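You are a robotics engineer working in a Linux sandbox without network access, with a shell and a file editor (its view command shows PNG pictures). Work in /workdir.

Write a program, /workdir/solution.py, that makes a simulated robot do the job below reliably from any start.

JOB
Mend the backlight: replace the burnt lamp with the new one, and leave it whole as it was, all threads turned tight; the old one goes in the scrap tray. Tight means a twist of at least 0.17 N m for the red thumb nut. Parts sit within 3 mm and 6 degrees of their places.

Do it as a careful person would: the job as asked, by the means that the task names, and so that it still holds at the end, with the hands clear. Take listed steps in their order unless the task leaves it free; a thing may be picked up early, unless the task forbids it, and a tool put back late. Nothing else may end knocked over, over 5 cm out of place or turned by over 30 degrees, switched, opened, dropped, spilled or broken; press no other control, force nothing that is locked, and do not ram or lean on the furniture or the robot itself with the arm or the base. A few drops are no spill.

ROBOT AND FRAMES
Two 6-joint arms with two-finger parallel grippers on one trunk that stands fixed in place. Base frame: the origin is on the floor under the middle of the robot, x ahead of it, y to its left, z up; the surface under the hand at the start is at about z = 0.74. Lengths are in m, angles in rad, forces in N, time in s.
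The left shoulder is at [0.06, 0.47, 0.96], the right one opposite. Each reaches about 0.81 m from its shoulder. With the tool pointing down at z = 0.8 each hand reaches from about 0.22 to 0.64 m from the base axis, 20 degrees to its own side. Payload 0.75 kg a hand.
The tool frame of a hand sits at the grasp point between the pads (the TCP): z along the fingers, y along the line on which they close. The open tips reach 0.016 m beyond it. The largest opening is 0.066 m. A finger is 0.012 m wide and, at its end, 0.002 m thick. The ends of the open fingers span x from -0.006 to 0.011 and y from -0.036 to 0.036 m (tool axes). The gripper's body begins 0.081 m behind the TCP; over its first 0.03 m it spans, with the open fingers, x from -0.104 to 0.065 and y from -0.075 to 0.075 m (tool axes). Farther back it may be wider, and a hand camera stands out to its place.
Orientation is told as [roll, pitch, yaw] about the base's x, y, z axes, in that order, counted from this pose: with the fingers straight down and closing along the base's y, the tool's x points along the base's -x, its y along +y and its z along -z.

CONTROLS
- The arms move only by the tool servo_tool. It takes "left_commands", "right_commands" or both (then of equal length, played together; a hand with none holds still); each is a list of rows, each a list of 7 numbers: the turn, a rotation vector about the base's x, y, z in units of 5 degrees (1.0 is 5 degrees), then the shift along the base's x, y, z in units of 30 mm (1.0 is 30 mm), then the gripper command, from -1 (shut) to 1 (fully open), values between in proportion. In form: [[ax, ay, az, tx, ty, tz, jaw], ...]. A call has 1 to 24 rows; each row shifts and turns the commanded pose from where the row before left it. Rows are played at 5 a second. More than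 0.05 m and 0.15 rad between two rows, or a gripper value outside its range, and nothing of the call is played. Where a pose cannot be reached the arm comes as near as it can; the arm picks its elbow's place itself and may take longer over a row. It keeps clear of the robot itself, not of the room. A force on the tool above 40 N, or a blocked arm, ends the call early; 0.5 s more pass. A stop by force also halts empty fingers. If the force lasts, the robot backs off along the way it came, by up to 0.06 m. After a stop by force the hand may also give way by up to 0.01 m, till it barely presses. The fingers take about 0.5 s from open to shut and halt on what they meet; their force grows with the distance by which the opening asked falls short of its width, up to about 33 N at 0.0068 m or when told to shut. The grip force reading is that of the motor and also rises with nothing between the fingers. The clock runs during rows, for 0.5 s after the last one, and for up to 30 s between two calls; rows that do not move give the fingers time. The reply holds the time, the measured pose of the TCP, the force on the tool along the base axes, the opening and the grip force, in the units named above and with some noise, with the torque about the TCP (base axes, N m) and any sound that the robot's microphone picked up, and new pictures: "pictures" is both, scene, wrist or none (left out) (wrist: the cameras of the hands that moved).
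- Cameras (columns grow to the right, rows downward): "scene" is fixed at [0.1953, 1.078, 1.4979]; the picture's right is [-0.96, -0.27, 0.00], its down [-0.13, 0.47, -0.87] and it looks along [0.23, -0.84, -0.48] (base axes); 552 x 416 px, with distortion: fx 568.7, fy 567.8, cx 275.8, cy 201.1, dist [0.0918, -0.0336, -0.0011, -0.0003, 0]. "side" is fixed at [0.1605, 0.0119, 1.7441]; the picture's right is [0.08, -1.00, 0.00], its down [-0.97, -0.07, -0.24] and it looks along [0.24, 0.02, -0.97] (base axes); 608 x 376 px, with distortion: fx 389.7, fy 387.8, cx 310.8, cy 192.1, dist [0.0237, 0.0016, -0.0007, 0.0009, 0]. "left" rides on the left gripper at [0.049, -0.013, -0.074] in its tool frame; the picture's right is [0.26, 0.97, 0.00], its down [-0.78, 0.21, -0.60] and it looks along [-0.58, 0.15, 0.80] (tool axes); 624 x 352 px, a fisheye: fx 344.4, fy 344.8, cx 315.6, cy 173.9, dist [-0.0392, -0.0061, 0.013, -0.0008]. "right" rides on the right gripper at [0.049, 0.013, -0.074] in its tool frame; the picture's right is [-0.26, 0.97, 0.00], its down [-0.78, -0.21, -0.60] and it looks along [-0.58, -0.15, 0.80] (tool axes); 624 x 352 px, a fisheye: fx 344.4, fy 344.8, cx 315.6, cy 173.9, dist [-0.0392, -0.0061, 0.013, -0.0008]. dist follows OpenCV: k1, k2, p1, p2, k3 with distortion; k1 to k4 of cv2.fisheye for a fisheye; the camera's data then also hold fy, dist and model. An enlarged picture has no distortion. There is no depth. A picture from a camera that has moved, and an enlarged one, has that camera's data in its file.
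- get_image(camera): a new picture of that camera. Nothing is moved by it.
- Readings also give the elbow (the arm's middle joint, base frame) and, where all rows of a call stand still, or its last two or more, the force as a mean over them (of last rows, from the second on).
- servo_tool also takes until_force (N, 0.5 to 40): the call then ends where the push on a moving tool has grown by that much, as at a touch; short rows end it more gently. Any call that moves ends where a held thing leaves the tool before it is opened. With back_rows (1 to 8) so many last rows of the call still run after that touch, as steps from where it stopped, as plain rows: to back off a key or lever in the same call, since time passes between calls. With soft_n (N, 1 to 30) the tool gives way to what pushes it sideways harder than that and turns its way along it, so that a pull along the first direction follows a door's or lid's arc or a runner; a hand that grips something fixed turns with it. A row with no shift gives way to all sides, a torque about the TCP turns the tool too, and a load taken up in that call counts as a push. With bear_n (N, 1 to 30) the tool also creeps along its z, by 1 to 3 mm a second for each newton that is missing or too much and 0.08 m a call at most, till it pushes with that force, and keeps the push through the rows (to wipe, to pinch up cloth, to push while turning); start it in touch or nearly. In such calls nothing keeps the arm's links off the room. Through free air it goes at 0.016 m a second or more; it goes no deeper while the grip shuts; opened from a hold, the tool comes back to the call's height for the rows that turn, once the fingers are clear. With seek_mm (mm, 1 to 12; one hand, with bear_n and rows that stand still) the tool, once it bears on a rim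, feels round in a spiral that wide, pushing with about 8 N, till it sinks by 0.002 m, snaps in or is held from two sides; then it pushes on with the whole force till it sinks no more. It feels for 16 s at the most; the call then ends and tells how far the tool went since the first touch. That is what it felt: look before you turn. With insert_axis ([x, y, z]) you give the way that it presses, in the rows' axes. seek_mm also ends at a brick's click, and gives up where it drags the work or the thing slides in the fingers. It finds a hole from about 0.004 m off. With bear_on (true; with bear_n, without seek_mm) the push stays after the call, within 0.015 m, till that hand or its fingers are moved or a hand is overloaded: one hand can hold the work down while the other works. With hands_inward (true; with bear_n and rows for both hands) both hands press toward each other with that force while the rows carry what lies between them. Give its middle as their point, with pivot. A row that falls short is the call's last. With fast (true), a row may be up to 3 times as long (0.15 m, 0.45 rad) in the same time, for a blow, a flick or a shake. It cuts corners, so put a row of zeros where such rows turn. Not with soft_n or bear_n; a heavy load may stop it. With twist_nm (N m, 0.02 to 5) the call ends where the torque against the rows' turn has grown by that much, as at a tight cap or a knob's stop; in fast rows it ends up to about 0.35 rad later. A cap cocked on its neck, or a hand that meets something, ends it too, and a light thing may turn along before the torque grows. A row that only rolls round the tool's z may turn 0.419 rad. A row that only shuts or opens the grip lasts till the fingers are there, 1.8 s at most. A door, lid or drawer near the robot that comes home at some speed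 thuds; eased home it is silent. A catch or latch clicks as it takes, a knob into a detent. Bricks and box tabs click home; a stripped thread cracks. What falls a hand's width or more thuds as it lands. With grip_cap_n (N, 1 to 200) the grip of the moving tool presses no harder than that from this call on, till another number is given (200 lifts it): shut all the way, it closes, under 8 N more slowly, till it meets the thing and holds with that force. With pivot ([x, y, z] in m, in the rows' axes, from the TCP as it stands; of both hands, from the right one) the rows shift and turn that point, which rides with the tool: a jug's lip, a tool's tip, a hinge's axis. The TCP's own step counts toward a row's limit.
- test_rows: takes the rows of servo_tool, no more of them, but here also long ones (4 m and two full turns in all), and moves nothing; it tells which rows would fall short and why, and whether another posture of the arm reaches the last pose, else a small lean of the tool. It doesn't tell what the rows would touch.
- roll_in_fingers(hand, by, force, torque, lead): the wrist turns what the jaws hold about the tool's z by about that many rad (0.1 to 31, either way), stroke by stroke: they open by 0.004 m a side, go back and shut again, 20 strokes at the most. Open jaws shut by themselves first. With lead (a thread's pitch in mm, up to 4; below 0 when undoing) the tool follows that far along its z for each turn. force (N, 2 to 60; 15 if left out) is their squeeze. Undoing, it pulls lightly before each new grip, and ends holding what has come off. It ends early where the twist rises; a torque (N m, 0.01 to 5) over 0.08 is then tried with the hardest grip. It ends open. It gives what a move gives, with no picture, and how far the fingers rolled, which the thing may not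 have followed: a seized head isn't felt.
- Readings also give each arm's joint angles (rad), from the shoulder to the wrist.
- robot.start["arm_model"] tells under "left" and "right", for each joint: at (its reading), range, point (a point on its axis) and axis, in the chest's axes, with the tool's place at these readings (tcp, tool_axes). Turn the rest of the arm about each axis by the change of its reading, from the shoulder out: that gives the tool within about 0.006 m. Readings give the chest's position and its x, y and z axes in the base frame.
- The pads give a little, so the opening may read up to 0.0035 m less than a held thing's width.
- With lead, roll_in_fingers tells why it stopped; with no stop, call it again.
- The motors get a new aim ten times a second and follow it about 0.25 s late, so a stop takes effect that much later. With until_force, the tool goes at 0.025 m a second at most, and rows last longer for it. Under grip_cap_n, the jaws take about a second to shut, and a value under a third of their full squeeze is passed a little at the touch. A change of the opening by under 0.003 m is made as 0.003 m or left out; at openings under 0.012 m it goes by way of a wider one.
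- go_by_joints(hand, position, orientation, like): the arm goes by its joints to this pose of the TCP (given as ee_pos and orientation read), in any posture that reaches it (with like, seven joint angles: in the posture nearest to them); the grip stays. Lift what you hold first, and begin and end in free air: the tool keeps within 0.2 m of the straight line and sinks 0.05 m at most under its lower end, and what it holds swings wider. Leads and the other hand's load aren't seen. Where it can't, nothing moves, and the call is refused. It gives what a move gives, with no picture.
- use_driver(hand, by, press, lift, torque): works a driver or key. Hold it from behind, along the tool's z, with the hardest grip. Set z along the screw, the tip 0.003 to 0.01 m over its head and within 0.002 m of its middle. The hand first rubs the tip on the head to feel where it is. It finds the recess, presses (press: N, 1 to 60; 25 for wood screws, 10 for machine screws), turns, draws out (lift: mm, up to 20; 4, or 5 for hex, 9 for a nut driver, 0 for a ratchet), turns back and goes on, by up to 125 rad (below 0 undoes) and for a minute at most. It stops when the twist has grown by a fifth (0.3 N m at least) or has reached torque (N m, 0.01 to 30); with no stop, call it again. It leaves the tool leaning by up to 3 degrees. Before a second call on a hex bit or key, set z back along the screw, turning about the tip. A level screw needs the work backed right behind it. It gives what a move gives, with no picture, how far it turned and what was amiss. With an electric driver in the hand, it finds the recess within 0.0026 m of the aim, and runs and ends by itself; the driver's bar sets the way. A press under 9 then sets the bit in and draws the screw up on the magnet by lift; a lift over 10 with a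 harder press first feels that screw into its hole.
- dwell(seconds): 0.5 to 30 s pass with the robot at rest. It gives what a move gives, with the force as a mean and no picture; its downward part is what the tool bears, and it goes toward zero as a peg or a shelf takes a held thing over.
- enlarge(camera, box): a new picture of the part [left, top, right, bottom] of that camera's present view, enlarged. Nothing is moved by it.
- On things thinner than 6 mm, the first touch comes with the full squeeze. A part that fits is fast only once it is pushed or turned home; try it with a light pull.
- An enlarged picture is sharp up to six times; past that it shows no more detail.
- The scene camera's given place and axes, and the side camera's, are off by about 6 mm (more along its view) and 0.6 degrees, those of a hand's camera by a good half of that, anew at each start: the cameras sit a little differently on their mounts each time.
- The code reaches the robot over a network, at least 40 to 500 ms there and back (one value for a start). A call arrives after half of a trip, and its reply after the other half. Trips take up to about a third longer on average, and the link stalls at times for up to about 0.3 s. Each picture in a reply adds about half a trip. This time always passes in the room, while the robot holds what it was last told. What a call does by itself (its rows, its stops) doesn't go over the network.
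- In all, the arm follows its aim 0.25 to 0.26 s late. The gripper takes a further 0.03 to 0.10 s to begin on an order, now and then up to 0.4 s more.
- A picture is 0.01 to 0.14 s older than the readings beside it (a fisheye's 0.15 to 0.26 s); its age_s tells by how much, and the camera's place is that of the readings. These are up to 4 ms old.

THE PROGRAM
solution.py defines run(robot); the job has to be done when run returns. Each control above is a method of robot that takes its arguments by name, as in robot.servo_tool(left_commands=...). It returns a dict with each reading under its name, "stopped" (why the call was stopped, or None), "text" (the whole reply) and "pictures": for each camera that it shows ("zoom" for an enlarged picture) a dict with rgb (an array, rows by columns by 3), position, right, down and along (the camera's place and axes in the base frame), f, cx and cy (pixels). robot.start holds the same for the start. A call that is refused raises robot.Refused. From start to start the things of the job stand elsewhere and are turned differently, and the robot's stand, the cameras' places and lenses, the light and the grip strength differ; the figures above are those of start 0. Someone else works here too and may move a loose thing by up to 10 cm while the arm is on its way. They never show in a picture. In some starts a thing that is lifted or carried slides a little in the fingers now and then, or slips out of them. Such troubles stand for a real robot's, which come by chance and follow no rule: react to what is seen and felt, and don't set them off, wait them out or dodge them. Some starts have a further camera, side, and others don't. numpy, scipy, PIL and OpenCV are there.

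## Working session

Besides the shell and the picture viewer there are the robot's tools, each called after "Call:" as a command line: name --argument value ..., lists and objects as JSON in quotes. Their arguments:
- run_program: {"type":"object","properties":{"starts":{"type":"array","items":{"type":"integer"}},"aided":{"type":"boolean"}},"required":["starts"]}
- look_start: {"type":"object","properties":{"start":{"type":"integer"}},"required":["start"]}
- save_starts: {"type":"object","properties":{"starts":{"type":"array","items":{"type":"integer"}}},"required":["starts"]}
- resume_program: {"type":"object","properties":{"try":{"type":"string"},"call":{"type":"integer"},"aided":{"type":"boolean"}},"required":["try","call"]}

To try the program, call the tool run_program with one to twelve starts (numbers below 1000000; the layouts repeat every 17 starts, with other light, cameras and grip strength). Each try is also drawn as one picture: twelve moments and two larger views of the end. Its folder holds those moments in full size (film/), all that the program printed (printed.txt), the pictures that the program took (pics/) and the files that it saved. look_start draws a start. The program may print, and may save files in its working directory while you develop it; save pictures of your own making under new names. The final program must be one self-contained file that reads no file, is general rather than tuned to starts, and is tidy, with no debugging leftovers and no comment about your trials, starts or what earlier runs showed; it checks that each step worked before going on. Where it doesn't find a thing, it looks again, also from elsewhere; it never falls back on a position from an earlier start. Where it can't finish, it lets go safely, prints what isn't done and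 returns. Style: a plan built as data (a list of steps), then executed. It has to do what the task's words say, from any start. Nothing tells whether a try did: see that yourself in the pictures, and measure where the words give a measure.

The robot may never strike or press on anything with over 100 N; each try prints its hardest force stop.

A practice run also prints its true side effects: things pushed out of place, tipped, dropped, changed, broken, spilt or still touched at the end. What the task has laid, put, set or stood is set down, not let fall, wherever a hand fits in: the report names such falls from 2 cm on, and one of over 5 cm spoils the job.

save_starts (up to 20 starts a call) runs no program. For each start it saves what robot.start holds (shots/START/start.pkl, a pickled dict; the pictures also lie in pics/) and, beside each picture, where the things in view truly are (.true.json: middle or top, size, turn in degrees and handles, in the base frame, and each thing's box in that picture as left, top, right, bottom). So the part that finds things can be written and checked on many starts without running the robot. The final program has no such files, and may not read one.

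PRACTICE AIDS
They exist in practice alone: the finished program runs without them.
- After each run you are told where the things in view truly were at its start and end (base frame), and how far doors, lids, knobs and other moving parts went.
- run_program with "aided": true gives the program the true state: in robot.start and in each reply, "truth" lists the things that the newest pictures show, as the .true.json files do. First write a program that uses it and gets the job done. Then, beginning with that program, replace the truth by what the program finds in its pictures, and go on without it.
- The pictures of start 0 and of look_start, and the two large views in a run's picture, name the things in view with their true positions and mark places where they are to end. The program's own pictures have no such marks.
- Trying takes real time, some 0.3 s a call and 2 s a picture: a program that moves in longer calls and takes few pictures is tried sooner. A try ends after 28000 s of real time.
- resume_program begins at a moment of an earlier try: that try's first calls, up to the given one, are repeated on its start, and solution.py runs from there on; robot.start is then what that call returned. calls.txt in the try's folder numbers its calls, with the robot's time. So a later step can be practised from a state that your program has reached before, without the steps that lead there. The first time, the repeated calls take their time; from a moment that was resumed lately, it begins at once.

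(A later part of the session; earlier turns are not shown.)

```bash
cd /workdir; ls runs | tail -20; cat runs/063_start53/printed.txt; wc -l dev/p*.py; cat dev/p5_job.py
```

```text
054_start41
054_start42
054_start43
056_start42
057_start42
058_start44
058_start45
058_start46
058_start47
060_start48
060_start49
060_start50
060_start51
060_start52
060_start55
062_start48
063_start53
063_start54
063_start56
063_start57
put the burnt lamp in the scrap tray: the left hand was stopped: stopped in row 13 (left hand): the held thing left the tool; the commanded pose is now the measured one
put the burnt lamp in the scrap tray: the left hand was stopped: stopped in row 6 (left hand): the held thing left the tool; the commanded pose is now the measured one
put the burnt lamp in the scrap tray: the burnt lamp is out of the left hand's reach
put the burnt lamp in the scrap tray: the burnt lamp is out of the left hand's reach
put the burnt lamp in the scrap tray: the burnt lamp is out of the left hand's reach
put the burnt lamp in the scrap tray: the burnt lamp is out of the left hand's reach
put the burnt lamp in the scrap tray: the burnt lamp is out of the left hand's reach
put the burnt lamp in the scrap tray: the burnt lamp is out of the left hand's reach
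Not done: put the burnt lamp in the scrap tray; set the new lamp on its pins; put the frames back on the studs; put the near thumb nut on its stud; screw it down tight; put the far thumb nut on its stud; screw it down tight; slide the backlight back to its place; clear the hands
   99 dev/p1_geom.py
  214 dev/p2_vis.py
  397 dev/p3_arm.py
  210 dev/p4_shapes.py
  717 dev/p5_job.py
   30 dev/pilex.py
   11 dev/plot.py
 1678 total


# ---------------------------------------------------------------- the job

CRUISE, HOVER = BOARD + 0.125, 0.05  # the TCP's height between places; how far it stops over a thing to look
FINGERTIPS = DOWN @ shift(-PAD, 0, -TIP)  # the tool, from an upright frame between its fingertips
LOOKOUTS = [(0.43, -0.10), (0.43, 0.22), (0.43, -0.28), (0.43, 0.02), (0.52, 0.12), (0.52, -0.14),
            (0.43, 0.40), (0.33, 0.10), (0.33, -0.15), (0.52, 0.34)]
FLOORS = [BOARD, BOARD + 0.025, BOARD + 0.06]  # about where a fallen part may lie
STUDIES = [(0.28, 0.0, 0.0), (0.22, -0.8, 0.0), (0.22, 1.4, 0.15), (0.20, 0.3, -0.15)]  # distance, yaw, pitch
THREAD = 0.006  # how far a nut rises till it is free
TIGHT = 0.28  # N m as read: the 0.17 asked for, the wrist's friction and a margin


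class Job:
    def __init__(self, robot):
        self.left, self.right = Arm(robot, "left"), Arm(robot, "right")
        self.base = Thing("backlight", whole_outline, brown, BASE, PILE_TOP, 0.024, patch=PLATE)
        self.rails = Thing("rails", rails_outline, wooden, RAILS, RAIL_TOP,
                           patch=(RAILS[0], 0.005), offsets=(-RAILS[1], RAILS[1]))
        self.tray = Thing("scrap tray", tray_outline, yellow, TRAY, TRAY_TOP)
        self.new = Thing("new lamp", new_outline, bright, LAMP, LAMP_TOP, seat=shift(z=BASE_TOP))
        self.burnt = Thing("burnt lamp", burnt_outline, brown, LAMP, LAMP_TOP, seat=shift(z=BASE_TOP))
        self.pile = Thing("pile of frames", pile_outline, brown, PLATE, PILE, 0.005, seat=shift(z=BASE_TOP))
        self.near_nut, self.far_nut = (Thing("thumb nut", nut_outline, red, NUT, NUT_TOP, 0.0045, seat=shift(x, 0, PILE_TOP))
                                       for x in (-STUD, STUD))
        self.dress_base(True)
        self.rails.blocks = [(shift(y=y), (RAILS[0], 0.004), RAIL_TOP) for y in self.rails.offsets]
        self.tray.blocks = framed(TRAY, np.subtract(TRAY, 0.004), TRAY_FLOOR, TRAY_TOP)
        self.pile.blocks = framed(PLATE, WINDOW, PILE - 0.012, PILE)
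        self.pile.slides, self.burnt.share = (0.0, 0.01, 0.02, 0.03, 0.04), 0.55
        self.things = [self.base, self.rails, self.tray, self.new, self.burnt, self.pile, self.near_nut, self.far_nut]
        for part in (self.burnt, self.near_nut, self.far_nut):
            part.mounted = True
        self.active, self.home, self.home_errors, self.work, self.shelf = None, None, None, None, None
        self.reserved, self.blocked = [], []  # bodies for places to be kept free, and for places found taken

    # -- what lies where

    def loose(self, apart_from=None):
        """The things that lie about; a large one that was missed counts where it was last seen."""
        gone = [self.left.held, self.right.held, apart_from] + [t for t in self.things if t.lost and t.seat is not None]
        return [t for t in self.things if t.place is not None and not (t.mounted or t in gone)]

    def place_of(self, thing):
        return self.base.place @ thing.seat if thing.mounted else thing.place

    def bodies(self, apart_from=None):
        return [body for thing in self.loose(apart_from) for body in thing.bodies(thing.place)] + self.blocked

    def board(self):
        """An upright frame at the board's middle, its y toward the rails."""
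        rails = self.rails.level() @ turn(z=np.pi * (np.cos(yaw_of(self.rails.place)) < 0))
        return level(np.r_[apply(rails, (0, BOARD_SHIFT, 0))[:2], BOARD], yaw_of(rails))

    def spot(self, thing, cost, yaws=(0, np.pi / 4, np.pi / 2, -np.pi / 4), bodies=None, ample=0.025):
        """The place on the board that best joins room for the thing with a low cost."""
        board, best = self.board(), (np.inf, None)
        grid = np.dstack(np.meshgrid(np.arange(-0.15, 0.071, 0.005), np.arange(-0.33, 0.331, 0.005))).reshape(-1, 2)
        points = grid @ board[:2, :2].T + board[:2, 3]
        bodies = self.bodies(thing) + self.reserved if bodies is None else bodies
        for yaw in yaws:
            margin = (BOARD_HALF - np.abs(grid) - np.abs(rotmat((0, 0, yaw - yaw_of(board)))[:2, :2]) @ thing.half).min(1)
            space = np.minimum(room(thing, points, yaw, bodies), margin + 0.01)
            score = cost(points) - 6 * np.minimum(space, ample) - 20 * np.minimum(space, 0.008)
            if score.min() < best[0]:
                best = score.min(), level(np.r_[points[score.argmin()], BOARD], yaw)
        return best[1]

    @staticmethod
    def strain(arm, points, limit):
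        """A cost for points that lie farther from the shoulder than the limit, or too near it."""
        reach = np.linalg.norm(points - arm.points[1][:2] - arm.errors[6:8], axis=1)
        return 8 * np.maximum(reach - limit, 0) + 8 * np.maximum(0.3 - reach, 0)

    def spot_near(self, thing, place, arm):
        return self.spot(thing, lambda points: np.linalg.norm(points - place[:2, 3], axis=1) / 3 + self.strain(arm, points, 0.53))

    def spot_between(self, thing, bodies):
        """A place that both hands reach."""
        return self.spot(thing, lambda points: sum(self.strain(arm, points, 0.562) for arm in (self.left, self.right)),
                         bodies=bodies)

    # -- looking

    def use(self, arm):
        """Gets the other arm out of the way."""
        other = self.right if arm is self.left else self.left
        if self.active is not arm:
            self.park(other)
            self.active = arm
        if arm.adrift:
            arm.rise(CRUISE + 0.03)
            arm.wake(arm.q)
        return arm

    def park(self, arm):
        side = np.sign(arm.points[1][1])
        goal = shift(0.31, side * 0.30, 1.06) @ DOWN
        if arm.adrift and arm.tool[2, 3] > CRUISE:
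            arm.wake(arm.posture(goal))
        else:
            arm.travel(goal, CRUISE, 0.2)

    def nearer(self, point):
        return min((self.left, self.right), key=lambda arm: arm.reach(point))

    def find(self, thing):
        """Looks for the thing from one lookout after another, first round its last place."""
        lookouts = [(np.r_[point, BOARD], 0.0) for point in LOOKOUTS]
        if thing.place is not None:
            lookouts.sort(key=lambda lookout: norm(lookout[0] - thing.place[:3, 3]))
            lookouts[:0] = [(np.r_[thing.place[:2, 3], BOARD], yaw) for yaw in (0.0, 1.6, -2.4)]
        elif thing is self.rails:
            lookouts.sort(key=lambda lookout: abs(lookout[0][1] - self.base.place[1, 3] - 0.2))
        fallen = thing.lost and thing.seat is not None
        thing.askew = fallen and not thing.round
        for point, yaw in lookouts:
            view = self.view_of(self.nearer(point), point, 0.3 if fallen else 0.42, yaw)
            places = [] if view is None else thing.search(view, FLOORS, 0.012) if fallen else thing.search(view, [BOARD], 0.002)
            if fallen and thing.round:  # the two nuts look alike
                places.sort(key=lambda place: norm((place - thing.place)[:2, 3]))
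            if any((self.confirm_fallen if fallen else self.confirm)(thing, place) for place in places):
                return
        raise Failed("the %s is nowhere to be seen" % thing.name)

    def view_of(self, arm, point, distance, yaw, pitch=0.0, box=BOX_WIDE):
        """A picture of the point from that side, or None where the hand cannot get there."""
        goal = arm.overlook(point, distance, yaw, pitch)
        if goal is None:
            return None
        self.use(arm).travel(goal, CRUISE + 0.02, 0.2)
        if not arm.knows_seat and distance < 0.3:
            arm.learn_seat()
        return arm.look(box)

    def close_view(self, thing, place, yaw):
        arm = self.left if thing is self.base else self.nearer(place[:3, 3])
        distance = 0.36 if thing is self.rails else max(0.12 + 1.5 * thing.half[0], 0.2)
        return self.view_of(arm, place[:3, 3], distance, arm.heading(place[:3, 3]) + yaw)

    def confirm(self, thing, place):
        """Takes a closer look at what seems to be the thing, standing free on the board."""
        view = None if any(other.covers(place) for other in self.loose(thing)) else self.close_view(thing, place, 0.0)
        fit = view and thing.fit(view, thing.fit(view, place, 0.012, 0.006).place, 0.002)
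        if fit is None or not fit.good(thing.share):
            return False
        thing.take_place(fit.place)
        return True

    def confirm_fallen(self, thing, place):
        """Looks at a part from two sides, since it may lie on anything and at a slant."""
        doubt, seen = spread(0.008, 0.015, 0.15 * thing.askew, 0.08 * thing.askew), []
        for view in filter(None, (self.close_view(thing, place, yaw) for yaw in (0.0, 2.2, -2.2, 1.1, -1.1))):
            fit = view.fit(thing.outline, view.fit(thing.outline, place, doubt, thing.rough).place, doubt / 4, thing.rough)
            seen.append(fit.good(thing.share))
            if seen[-1]:
                back, place = adjoint(inv(fit.seen)), fit.place
                doubt = back @ fit.left @ back.T + spread(0.001, 0.001, 0.02 * thing.askew, 0.01 * thing.askew)
            if sum(seen) == 2 or seen == [False, False]:
                break
        twins = [self.place_of(other) for other in self.things if other.name == thing.name and not other.lost]
        if not any(seen) or any(norm((twin - place)[:2, 3]) < 0.012 for twin in twins):
            return False
        thing.take_place(place)
        thing.askew = thing.askew and tilt_of(place) > 0.06
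        if not thing.askew and place[2, 3] < BOARD + 0.003:
            thing.place = thing.level(BOARD)
        return True

    def sight(self, arm, thing, doubt=0.003, view=None):
        """Fits the thing where it should be; it counts as lost if it is not there."""
        view = view or arm.look()
        fit = thing.fit(view, thing.place, doubt, 0.0003 if thing.round else 0.002)
        if not fit.good(0.8):
            fit = thing.fit(view, thing.fit(view, thing.place, 0.01, 0.003).place, 0.002)
        if not fit.good(thing.share - 0.08):
            thing.lost = True
            raise Failed("the %s is not where it was" % thing.name)
        thing.take_place(fit.place)
        return view

    def study(self, arm, thing, studies, doubt=0.0):
        """Calibrates the arm by looking at a thing that stands level on the board."""
        thing.place = thing.level(BOARD)
        point = apply(thing.place, (0, 0, thing.top / 2))
        for distance, yaw, pitch in studies:
            view = self.view_of(arm, point, distance, arm.heading(point) + yaw, pitch, BOX_NEAR)
            if view is not None:
                fit = view.fit(thing.outline, thing.place, spread(doubt, 0, 0, 5 * doubt))
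                if not fit.good(0.65, 40):
                    thing.lost = True
                    arm.loosen()
                    raise Failed("the %s is not where it was" % thing.name)
                arm.learn(view.slopes, fit)

    # -- gripping and carrying

    def tool_for(self, arm, thing, place, hold, bend=0.55):
        """The tool's pose that puts the held thing there with little roll of the wrist, or None."""
        goals, centring = [place @ turn(z=spin) @ inv(hold) for spin in thing.spins], 0.5 if thing.round else 2.0
        rolls = [(abs(q[5] - arm.q[5]) + centring * abs(q[5]), n)
                 for n, q in enumerate(arm.posture(goal, bend) for goal in goals) if q is not None]
        return goals[min(rolls)[1]] if rolls else None

    def grip_room(self, thing, grip):
        place, tips = thing.stance(), thing.stance() @ grip @ inv(FINGERTIPS)
        bodies = [] if thing.mounted else self.bodies(thing)
        return finger_room(thing, tips[None, :2, 3], yaw_of(tips), bodies, place[2, 3])[0]

    def choose_grip(self, arm, thing, goal):
        """The most upright hold that reaches the thing and the goal, as the tool's pose in the thing's frame."""
        for lean in (0, 0.09, 0.18, 0.27):
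            options = []
            for x, spin in itertools.product(thing.holds, thing.spins):
                grip = shift(x, 0, thing.grip + 0.006 * lean) @ turn(z=spin) @ turn(y=-lean) @ FINGERTIPS
                q = arm.posture(thing.stance() @ grip, 0.85)
                if q is not None and self.tool_for(arm, thing, goal, inv(grip), 0.85) is not None:
                    space = min(self.grip_room(thing, grip), 0.0 if thing.half == LAMP else 0.015)
                    options.append((abs(q[5]) - 300 * space + 15 * abs(x), len(options), grip))
            if options:
                return min(options)[2]
        raise OutOfReach("the %s is out of the %s hand's reach" % (thing.name, arm.side))

    def headroom(self, arm, goal):
        """A height for the TCP that clears all things near its way to the goal."""
        way = np.linspace(arm.tool[:2, 3], goal[:2, 3], 20)
        tops = [top for body, half, top in self.bodies() if gaps(way, 0, (0, 0), body, half).min() < 0.1]
        return max(tops, default=BOARD) + 0.042

    def locate(self, arm, thing, doubt):
        if thing.mounted:
            self.sight(arm, self.base, doubt)
            thing.place = self.base.place @ thing.seat
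        else:
            self.sight(arm, thing, doubt)

    def hover(self, arm, thing, grip):
        self.use(arm).travel(shift(z=thing.top + HOVER) @ thing.stance() @ grip, CRUISE)
        self.locate(arm, thing, 0.005)

    def grip(self, arm, thing, grip):
        """Comes down on the thing in two stages, looking at it from each, and shuts the fingers."""
< truncated lines 282-418 >
...elease(arm)
            self.sight(arm, self.base, 0.004)
        raise Failed("the backlight does not stay where it is put")

    def draw_near(self):
        self.slide_backlight(self.work, 0.006)
        self.left.loosen()
        self.study(self.left, self.base, STUDIES[1:])

    def push_back(self):
        self.left.errors = self.home_errors
        self.slide_backlight(self.home, 0.0017)

    def nut_height(self, nut, guess, view=None):
        """Sights the backlight and the nut on it; tells how far the nut stands over the frame."""
        view = self.sight(self.left, self.base, 0.002, view)
        view.doubt = spread(1e-5, 1e-5, 1e-5, 1e-5)
        fit = nut.fit(view, self.base.place @ nut.seat @ shift(z=guess), 0.0002)
        if not fit.good(0.6):
            raise Failed("the thumb nut is not to be seen on its stud")
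        return (inv(self.base.place @ nut.seat) @ fit.place)[2, 3]

    def round_nut(self, nut, height):
        """The tool's pose, as it is rolled now, with its axis on the stud and the fingers round the nut."""
        point = apply(self.base.place @ nut.seat, (0, 0, height + nut.grip + TIP))
        return level(point, yaw_of(self.left.tool @ DOWN)) @ DOWN

    def straddle(self, nut, roll):
        arm, point = self.use(self.left), apply(self.base.place @ nut.seat, (0, 0, 0.055))
        arm.travel(level(point, arm.heading(point) + roll) @ DOWN, CRUISE)
        arm.jaws(2 * (NUT[1] + SPARE))
        height = self.nut_height(nut, THREAD / 2)
        arm.settle(self.round_nut(nut, height + 0.02), 0.0015, 0.004)
        arm.glide(self.round_nut(nut, height), 0.04)
        return self.nut_height(nut, height)

    def pinch(self, nut, height):
        self.left.settle(self.round_nut(nut, height), 0.001)
        self.left.jaws(0.0)
        if abs(self.left.width - 2 * NUT[1] + 0.001) > 0.0025:
            raise Failed("the fingers missed the thumb nut")

    def stroke(self, nut, height, roll):
        """Turns the nut by one swing of the wrist and swings back; tells the nut's new height."""
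        arm = self.left
        self.pinch(nut, height)
        arm.roll(roll)
        arm.jaws(2 * (NUT[1] + SPARE))
        arm.roll(-roll)
        return self.nut_height(nut, height + 0.0003 * roll)

    def take_off_nut(self, nut):
        arm = self.left
        if nut.mounted:
            height = self.straddle(nut, -SWING)
            heights = [height]
            while sum(height > THREAD - 0.001 for height in heights) < 3:
                if len(heights) > 14:
                    raise Failed("the thumb nut does not come off")
                heights.append(self.stroke(nut, heights[-1], SWING))
            nut.place = level(apply(self.base.place @ nut.seat, (0, 0, THREAD)), yaw_of(arm.tool @ DOWN))
            grip = shift(z=nut.grip) @ FINGERTIPS
            arm.settle(nut.place @ grip, 0.0008)
            self.shut(arm, nut, grip)
            self.lift(arm, 0.015)
        else:
            self.bring(nut, self.spot_near(nut, nut.place, arm), arm)
        self.set_down(arm, self.spot_near(nut, nut.place, arm))

    def dress_base(self, whole):
        """Sets how the base looks and what of it is in a hand's way, with its frames or without."""
        base, self.pile.mounted = self.base, whole
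        base.outline, base.colour, base.patch, base.top = (
            (whole_outline, brown, PLATE, PILE_TOP) if whole else (base_edges, dark, BASE, BASE_TOP))
        stud = (NUT, PILE_TOP + THREAD + NUT_TOP) if whole else ((0.003, 0.003), STUD_TOP)
        base.blocks = [(shift(), BASE, BASE_TOP), (shift(-STUD), *stud), (shift(STUD), *stud)]
        base.blocks += framed(PLATE, WINDOW, PILE_TOP - 0.012, PILE_TOP) if whole else []

    def take_off_pile(self):
        if self.pile.mounted:
            self.pick(self.left, self.pile, self.shelf)
            self.set_down(self.left, self.shelf)
            self.check_pile()

    def check_pile(self):
        if not self.pile_is_on() and (self.pile.askew or not -0.005 < self.pile.place[2, 3] - BOARD < RAIL_TOP + 0.005):
            raise Failed("the frames have fallen apart")

    def scrap_lamp(self):
        arm = self.nearer(self.tray.place[:3, 3])
        self.bring(self.burnt, self.tray.level(BOARD + TRAY_FLOOR), arm)
        self.carry(arm, self.tray.level(BOARD), 0.07)
        self.sight(arm, self.tray, 0.005, self.check_hold(arm))
        self.set_down(arm, self.tray.level(BOARD + TRAY_FLOOR))
        if not self.tray.covers(self.burnt.place):
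            raise Failed("the burnt lamp is not in the tray")

    def seat_goal(self, arm, height):
        """The tool's pose that has the held part so high over its seat."""
        return self.tool_for(arm, arm.held, self.base.place @ arm.held.seat @ shift(z=height), arm.hold, 0.42)

    def over_seat(self, arm):
        """The held part's pose from its seat; the pile hides the base, so for it the readings must do."""
        if arm.held is not self.pile:
            self.sight(arm, self.base, 0.002)
        return inv(self.base.place @ arm.held.seat) @ arm.tool @ arm.hold

    def dip(self, arm, tips, hover, aside=(0, 0, 0)):
        """Lines the held part up over pins whose tips stand so high above its seat, and lowers it on them."""
        thing = arm.held
        for _ in range(2):
            if thing is self.pile:
                self.check_hold(arm, 0.0)
            else:
                self.sight(arm, self.base, 0.002, self.check_hold(arm))
            goal = self.seat_goal(arm, tips) @ pose(aside)
            arm.aim(goal, hover)
        arm.dip(goal[2, 3] - (0.009 if thing is self.pile else 0.007))

    def thread_on(self, arm, tips):
        """Gets the held part started on its pins; after a miss it tries a little to each side."""
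        enough = tips - (0.0045 if arm.held is self.pile else 0.003)
        sheared = [(2, 0), (-2, 0), (3, 0), (-3, 0)] if arm.held is self.pile else []
        for x, y in [(0, 0), (0, 0), (1, 0), (-1, 0)] + sheared + [(0, 1), (0, -1)]:
            self.dip(arm, tips, 0.005, (0.0015 * x, 0.0015 * y, 0))
            height = self.over_seat(arm)[2, 3]
            if height < enough - 0.0005:
                return
            if arm.held.round and height > tips + 0.001:
                self.gauge_nut(arm)
            arm.wiggle()
            if self.over_seat(arm)[2, 3] < enough:
                return
            arm.glide(shift(z=0.007) @ arm.tool, 0.03)
        raise Failed("the %s does not go on" % arm.held.name)

    def fit_lamp(self):
        arm, lamp = self.left, self.new
        self.bring(lamp, self.base.place @ lamp.seat, arm)
        self.carry(arm, self.base.place @ lamp.seat, 0.075)
        self.sight(arm, self.base, 0.003, self.check_hold(arm))
        self.carry(arm, self.base.place @ lamp.seat, 0.014)
        self.thread_on(arm, PIN_TOP - BASE_TOP)
        arm.press(self.seat_goal(arm, 0.0), 0.003)
        self.release(arm)
        self.sight(arm, lamp, 0.002, self.sight(arm, self.base))
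        lamp.mounted = self.seated(lamp, 0.002)
        if not lamp.mounted:
            raise Failed("the new lamp does not sit on its pins")

    def seated(self, part, within):
        miss = inv(self.base.place @ part.seat) @ part.place
        return norm(miss[:2, 3]) < within and abs(miss[2, 3]) < min(within, 0.004) and abs(wrap(yaw_of(miss), np.pi)) < 0.04

    def pile_is_on(self):
        """Takes the frames as mounted if they were seen down on the base."""
        if not self.pile.mounted and self.seated(self.pile, 0.008):
            self.base.take_place(self.pile.place @ inv(self.pile.seat))
            self.dress_base(True)
        return self.pile.mounted

    def refit_pile(self):
        arm, pile, tips = self.use(self.left), self.pile, STUD_TOP - BASE_TOP
        if not pile.mounted:
            seat = self.base.place @ pile.seat
            grip = self.choose_grip(arm, pile, seat)
            arm.travel(shift(z=tips + 0.005) @ self.tool_for(arm, pile, seat, inv(grip)), CRUISE)
            self.sight(arm, self.base, 0.002)
            self.pick(arm, pile, seat)
            self.carry(arm, seat, tips + 0.016)
            self.lower_on_studs(arm)

    def lower_on_studs(self, arm):
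        """Threads the held pile on. Layers that catch on the studs' tips are gripped and lined up anew."""
        for _ in range(6):
            if all(self.pass_tips(arm, foot) for foot in LAYERS):
                arm.press(self.seat_goal(arm, 0.0), 0.003)
                break
            self.grip_higher(arm)
            if arm.empty():
                break
        else:
            raise Failed("the frames catch on the studs")
        self.release(arm)
        self.pile.place = self.base.place @ self.pile.seat
        self.sight(arm, self.pile, 0.002)
        if not self.pile_is_on():
            raise Failed("the frames do not sit on the studs")
        self.sight(arm, self.base)

    def pass_tips(self, arm, foot):
        """Takes the layer that begins at this height in the pile past the studs' tips; tells whether it went."""
        tips = STUD_TOP - BASE_TOP - foot
        if self.over_seat(arm)[2, 3] < tips - 0.003:
            return True
        if foot < arm.hold[2, 3] - TIP + 0.004:  # no layer under it is gripped
            self.thread_on(arm, tips)
            return True
        arm.press(self.seat_goal(arm, tips - 0.007), 0.0)
        self.check_hold(arm, 0.0)
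        return self.over_seat(arm)[2, 3] < tips - 0.003

    def grip_higher(self, arm):
        """Lets the layers that are on the studs slide down, and takes those that rest on the tips."""
        place, goal = arm.tool @ arm.hold, arm.tool
        goal[2, 3] = self.base.place[2, 3] + STUD_TOP + TIP + 0.002
        arm.relax()
        arm.jaws(2 * PLATE[1] + 0.003)
        arm.glide(goal, 0.03)
        arm.jaws(0.0)
        arm.hold = inv(arm.tool) @ place
        arm.glide(shift(z=0.006) @ arm.tool, 0.03)

    def gauge_nut(self, arm):
        """While the held nut rests on its stud's tip, the picture tells how deep it sits in the fingers."""
        view, seat = self.sight(arm, self.base, 0.002), self.base.place @ arm.held.seat
        rest = inv(seat) @ arm.tool @ arm.hold
        rest[2, 3], view.doubt = STUD_TOP - PILE_TOP, spread(1e-5, 1e-5, 1e-5, 1e-5)
        fit = arm.held.fit(view, seat @ rest, 0.003, 1e-5)
        if fit.good(0.6):
            arm.hold = pose((inv(arm.tool) @ fit.place)[:3, 3], arm.hold)

    def put_on_nut(self, nut):
        arm, tip = self.left, STUD_TOP - PILE_TOP
        self.bring(nut, self.base.place @ nut.seat, arm)
        self.carry(arm, self.base.place @ nut.seat, tip + 0.014)
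        self.dip(arm, tip, 0.008, (0, 0.007, 0))
        self.gauge_nut(arm)
        arm.glide(shift(z=0.006) @ arm.tool, 0.03)
        self.thread_on(arm, tip)
        self.release(arm)
        if abs(self.nut_height(nut, THREAD) - THREAD) > 0.002:
            raise Failed("the thumb nut does not sit on its stud")
        nut.mounted = True

    def tighten(self, nut):
        arm, height = self.left, self.straddle(nut, SWING)
        for number in range(14):
            if height > 0.002:
                height = self.stroke(nut, height, -SWING)
                continue
            self.pinch(nut, height)
            tight = arm.wind(-SWING, TIGHT - 0.015 * max(number - 9, 0))
            arm.relax()
            arm.jaws(2 * (NUT[1] + SPARE))
            if tight:
                return arm.rise(CRUISE)
            arm.roll(SWING)
            height = self.nut_height(nut, height)
        raise Failed("the thumb nut does not get tight")

    def clear_hands(self):
        for arm in (self.left, self.right):
            arm.jaws(OPEN)
            self.park(arm)

    # -- troubles

    def put_back_pile(self, arm):
        """Layers that slipped out lie straight below, so the rest goes down there too."""
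        if arm.adrift:
            arm.wake(arm.q)
        arm.relax()
        self.check_hold(arm, 0.0)
        place = arm.tool @ arm.hold
        if self.base.covers(place):
            self.lower_on_studs(arm)
        else:
            self.set_down(arm, level(np.r_[place[:2, 3], self.pile.place[2, 3]], yaw_of(place))
                          if self.pile.covers(place) else self.shelf)

    def let_go(self):
        """Sets down what a hand holds, frees the hands and lifts them."""
        for arm in (self.left, self.right):
            thing = arm.held
            if thing is not None and arm.empty():
                thing.place, thing.lost, arm.held = arm.tool @ arm.hold, True, None
            elif thing is self.base:
                self.release(arm)
            elif thing is self.pile:
                self.put_back_pile(arm)
            elif thing is not None:
                self.set_down(self.use(arm), self.spot_near(thing, arm.tool, arm))
            if arm.tool[2, 3] < CRUISE:
                arm.jaws(min(arm.width + 2 * SPARE, OPEN))
                arm.rise(CRUISE, 0.05)
            arm.jaws(OPEN)

    def recover(self):
        self.let_go()
        for thing in self.things:
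            if thing.lost:
                self.find(thing)
        self.check_pile()

    def attempt(self, what, step, names):
        """Does a step; after a trouble it puts things in order and tries the step again."""
        for number in range(8):
            try:
                if number:
                    self.recover()
                step(self, *(getattr(self, name) for name in names))
                return True
            except Exception as trouble:
                print("%s: %s" % (what, trouble))
        return False


PLAN = [
    ("find the backlight", Job.find_backlight),
    ("calibrate the arms", Job.calibrate),
    ("find the other things", Job.find_the_rest),
    ("lay out the work", Job.lay_out),
    ("lay the new lamp ready", Job.lay_lamp_ready),
    ("draw the backlight within easy reach", Job.draw_near),
    ("take off the near thumb nut", Job.take_off_nut, "near_nut"),
    ("take off the far thumb nut", Job.take_off_nut, "far_nut"),
    ("lift the frames off the studs", Job.take_off_pile),
    ("put the burnt lamp in the scrap tray", Job.scrap_lamp),
    ("set the new lamp on its pins", Job.fit_lamp),
    ("put the frames back on the studs", Job.refit_pile),
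    ("put the near thumb nut on its stud", Job.put_on_nut, "near_nut"),
    ("screw it down tight", Job.tighten, "near_nut"),
    ("put the far thumb nut on its stud", Job.put_on_nut, "far_nut"),
    ("screw it down tight", Job.tighten, "far_nut"),
    ("slide the backlight back to its place", Job.push_back),
    ("clear the hands", Job.clear_hands),
]


def run(robot):
    job = Job(robot)
    for number, (what, step, *names) in enumerate(PLAN):
        if not job.attempt(what, step, names):
            job.attempt("let go", Job.let_go, ())
            print("Not done:", "; ".join(entry[0] for entry in PLAN[number:]))
            return
    print("The backlight is mended.")
```

View /workdir/runs/063_start53/film.png

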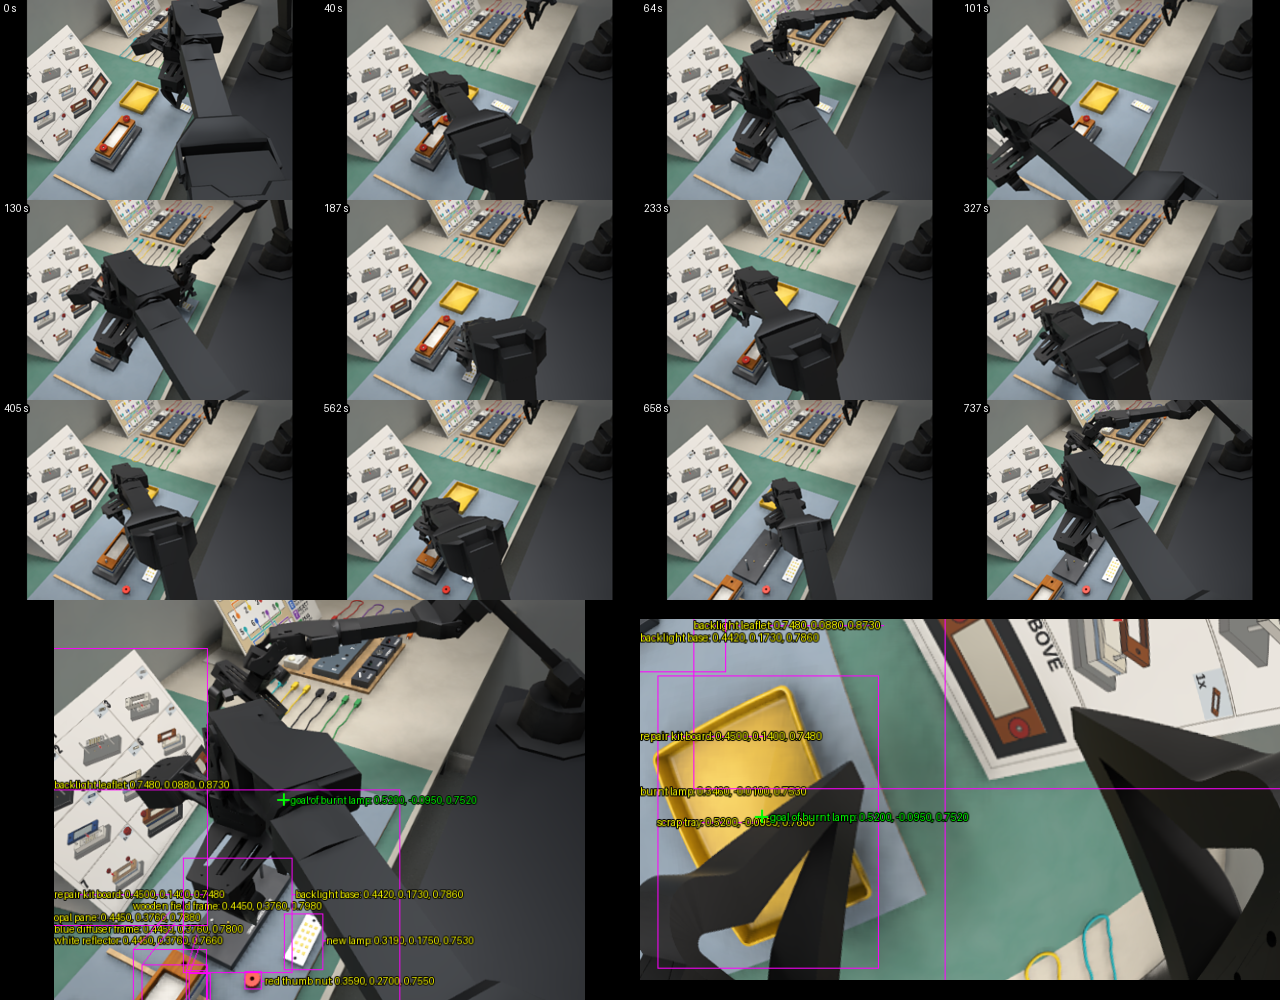

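Call:
save_starts --starts '[53]'

```text
shots/53: start.pkl, pics/000_scene.true.json, pics/000_right.true.json, pics/000_left.true.json, pics/000_side.true.json
```

```bash
cd /workdir; sed -n 205,360p dev/p5_job.py
```

```text
    def grip_room(self, thing, grip):
        place, tips = thing.stance(), thing.stance() @ grip @ inv(FINGERTIPS)
        bodies = [] if thing.mounted else self.bodies(thing)
        return finger_room(thing, tips[None, :2, 3], yaw_of(tips), bodies, place[2, 3])[0]

    def choose_grip(self, arm, thing, goal):
        """The most upright hold that reaches the thing and the goal, as the tool's pose in the thing's frame."""
        for lean in (0, 0.09, 0.18, 0.27):
            options = []
            for x, spin in itertools.product(thing.holds, thing.spins):
                grip = shift(x, 0, thing.grip + 0.006 * lean) @ turn(z=spin) @ turn(y=-lean) @ FINGERTIPS
                q = arm.posture(thing.stance() @ grip, 0.85)
                if q is not None and self.tool_for(arm, thing, goal, inv(grip), 0.85) is not None:
                    space = min(self.grip_room(thing, grip), 0.0 if thing.half == LAMP else 0.015)
                    options.append((abs(q[5]) - 300 * space + 15 * abs(x), len(options), grip))
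            if options:
                return min(options)[2]
        raise OutOfReach("the %s is out of the %s hand's reach" % (thing.name, arm.side))

    def headroom(self, arm, goal):
        """A height for the TCP that clears all things near its way to the goal."""
        way = np.linspace(arm.tool[:2, 3], goal[:2, 3], 20)
        tops = [top for body, half, top in self.bodies() if gaps(way, 0, (0, 0), body, half).min() < 0.1]
        return max(tops, default=BOARD) + 0.042

    def locate(self, arm, thing, doubt):
        if thing.mounted:
            self.sight(arm, self.base, doubt)
            thing.place = self.base.place @ thing.seat
        else:
            self.sight(arm, thing, doubt)

    def hover(self, arm, thing, grip):
        self.use(arm).travel(shift(z=thing.top + HOVER) @ thing.stance() @ grip, CRUISE)
        self.locate(arm, thing, 0.005)

    def grip(self, arm, thing, grip):
        """Comes down on the thing in two stages, looking at it from each, and shuts the fingers."""
        self.hover(arm, thing, grip)
        arm.jaws(2 * (thing.half[1] + SPARE + np.clip(self.grip_room(thing, grip), -SPARE / 2, 0)))
        arm.glide(arm.nearest(shift(z=thing.top - thing.grip + 0.012) @ thing.stance() @ grip), 0.06)
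        self.locate(arm, thing, 0.002)
        goal = thing.stance() @ grip
        arm.settle(arm.nearest(shift(z=arm.tool[2, 3] - goal[2, 3]) @ goal), 0.002, 0.01, 5)
        arm.glide(goal, 0.04)
        arm.settle(goal, 0.001, tries=6)
        self.shut(arm, thing, grip)

    def shut(self, arm, thing, grip):
        arm.relax()
        arm.jaws(0.0)
        if abs(arm.width - 2 * min(thing.half[1], PLATE[1]) + 0.001) > 0.004:
            raise Failed("the fingers missed the %s" % thing.name)
        along = (inv(arm.tool) @ thing.place)[:3, 3] - inv(grip)[:3, 3]
        arm.held, arm.hold = thing, pose(along * [1, 0, 1]) @ inv(grip)

    def lift(self, arm, height):
        """Lifts the gripped thing; along the studs it goes in short stages, since it may jam there."""
        thing, start, before = arm.held, arm.tool, arm.hold[2, 3]
        stages = np.arange(0.015, height - 0.01, 0.015) if thing.mounted else ()
        thing.mounted = thing.askew = False
        if thing is self.pile:
            self.dress_base(False)
        for rise in stages:
            arm.glide(shift(z=rise) @ start, 0.04)
            if arm.tool[2, 3] < start[2, 3] + rise - 0.01:
                raise Failed("the %s has jammed" % thing.name)
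        arm.glide(arm.nearest(shift(z=height) @ start), 0.025 if height < 0.02 else 0.04)
        self.check_hold(arm, thing.share if thing is self.pile else 0.5)
        if arm.hold[2, 3] > before + 0.007:
            raise Failed("the %s has sunk in the fingers" % thing.name)

    def check_hold(self, arm, share=0.5):
        """Sees that the thing is still in the fingers, and how it sits there."""
        view = arm.look(BOX_WIDE)
        if arm.empty() or arm.in_hand(view).share < share:
            raise Failed("the %s has slipped" % arm.held.name)
        return view

    def release(self, arm):
        thing = arm.held
        thing.place, arm.held = arm.tool @ arm.hold, None
        arm.relax()
        arm.jaws(2 * (thing.half[1] + SPARE))
        arm.glide(arm.nearest(shift(z=thing.top + HOVER) @ arm.tool), 0.05)

    def carry(self, arm, place, height):
        """Takes the held thing to that height over the place."""
        goal = self.tool_for(arm, arm.held, place, arm.hold)
        if goal is None:
            raise Failed("the %s hand cannot take the %s there" % (arm.side, arm.held.name))
        arm.travel(shift(z=height) @ goal, self.headroom(arm, goal), 0.1)

    def set_down(self, arm, place):
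        thing = arm.held
        self.carry(arm, place, 0.015)
        self.check_hold(arm, 0.0)
        if arm.land(self.tool_for(arm, thing, place, arm.hold, 0.42)) > 0.009 and thing is not self.pile:
            self.blocked.append((place, thing.half, place[2, 3] + thing.top))
            raise Failed("something lies under the %s" % thing.name)
        self.release(arm)
        thing.place[2, 3] = place[2, 3]
        self.sight(arm, thing)

    def bring(self, thing, place, arm):
        """Has this arm pick the thing up for the place; the other hands it over where it must."""
        try:
            self.pick(arm, thing, place)
        except OutOfReach:
            other, between = self.right if arm is self.left else self.left, self.spot_between(thing, self.bodies(thing))
            self.pick(other, thing, between)
            self.set_down(other, between)
            self.pick(arm, thing, place)

    def pick(self, arm, thing, goal):
        thing.place = self.place_of(thing)
        self.grip(arm, thing, self.choose_grip(arm, thing, goal))
        self.lift(arm, BOARD + STUD_TOP + 0.017 - thing.place[2, 3] if thing is self.pile else 0.015)

    # -- the steps

    def find_backlight(self):
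        for arm in (self.left, self.right):
            self.park(arm)
        if self.base.place is None:
            self.find(self.base)
        self.base.place = self.base.place @ turn(z=np.pi * (self.base.place[1, 0] > 0))

    def calibrate(self):
        self.study(self.left, self.base, STUDIES)
        self.study(self.right, self.base, STUDIES[:2])
        if not (self.left.knows_seat and self.right.knows_seat):
            raise Failed("the fingers are not to be made out")

    def find_the_rest(self):
        for thing in (self.tray, self.new, self.rails):
            if thing.place is None:
                self.find(thing)
                if thing is self.tray and self.nearer(thing.place[:3, 3]) is self.right:
                    self.study(self.right, self.tray, STUDIES[1:3], 0.01)

    def lay_out(self):
        """Chooses where the backlight is worked on and where its frames rest meanwhile."""
        self.hover(self.left, self.base, self.choose_grip(self.left, self.base, self.base.place))
        self.home, self.home_errors, yaw = self.base.level(), self.left.errors, yaw_of(self.base.place)
        ends = [self.home[:2, 0] * x for x in (-STUD, STUD)]
        fixed = [body for thing in (self.rails, self.tray) for body in thing.bodies(thing.place)]
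        self.work = self.spot(self.base, lambda points: np.linalg.norm(points - self.home[:2, 3], axis=1) / 2 + sum(
            self.strain(self.left, points + end, 0.53) for end in ends), [yaw], fixed, 0.015)
        self.reserved = self.base.bodies(self.work)
        rails, far = self.board() @ shift(y=-BOARD_SHIFT, z=RAIL_TOP), np.arange(-0.11, 0.101, 0.005)
        places = [rails @ shift(x, y) @ turn(z=-np.pi / 2) for x in far for y in (0, 0.008, 0.016)]
        points = np.array([place[:2, 3] for place in places])
        space = room(self.pile, points, yaw_of(places[0]), self.reserved)
        cost = np.linalg.norm(points - self.work[:2, 3], axis=1) + self.strain(self.left, points, 0.52)
```

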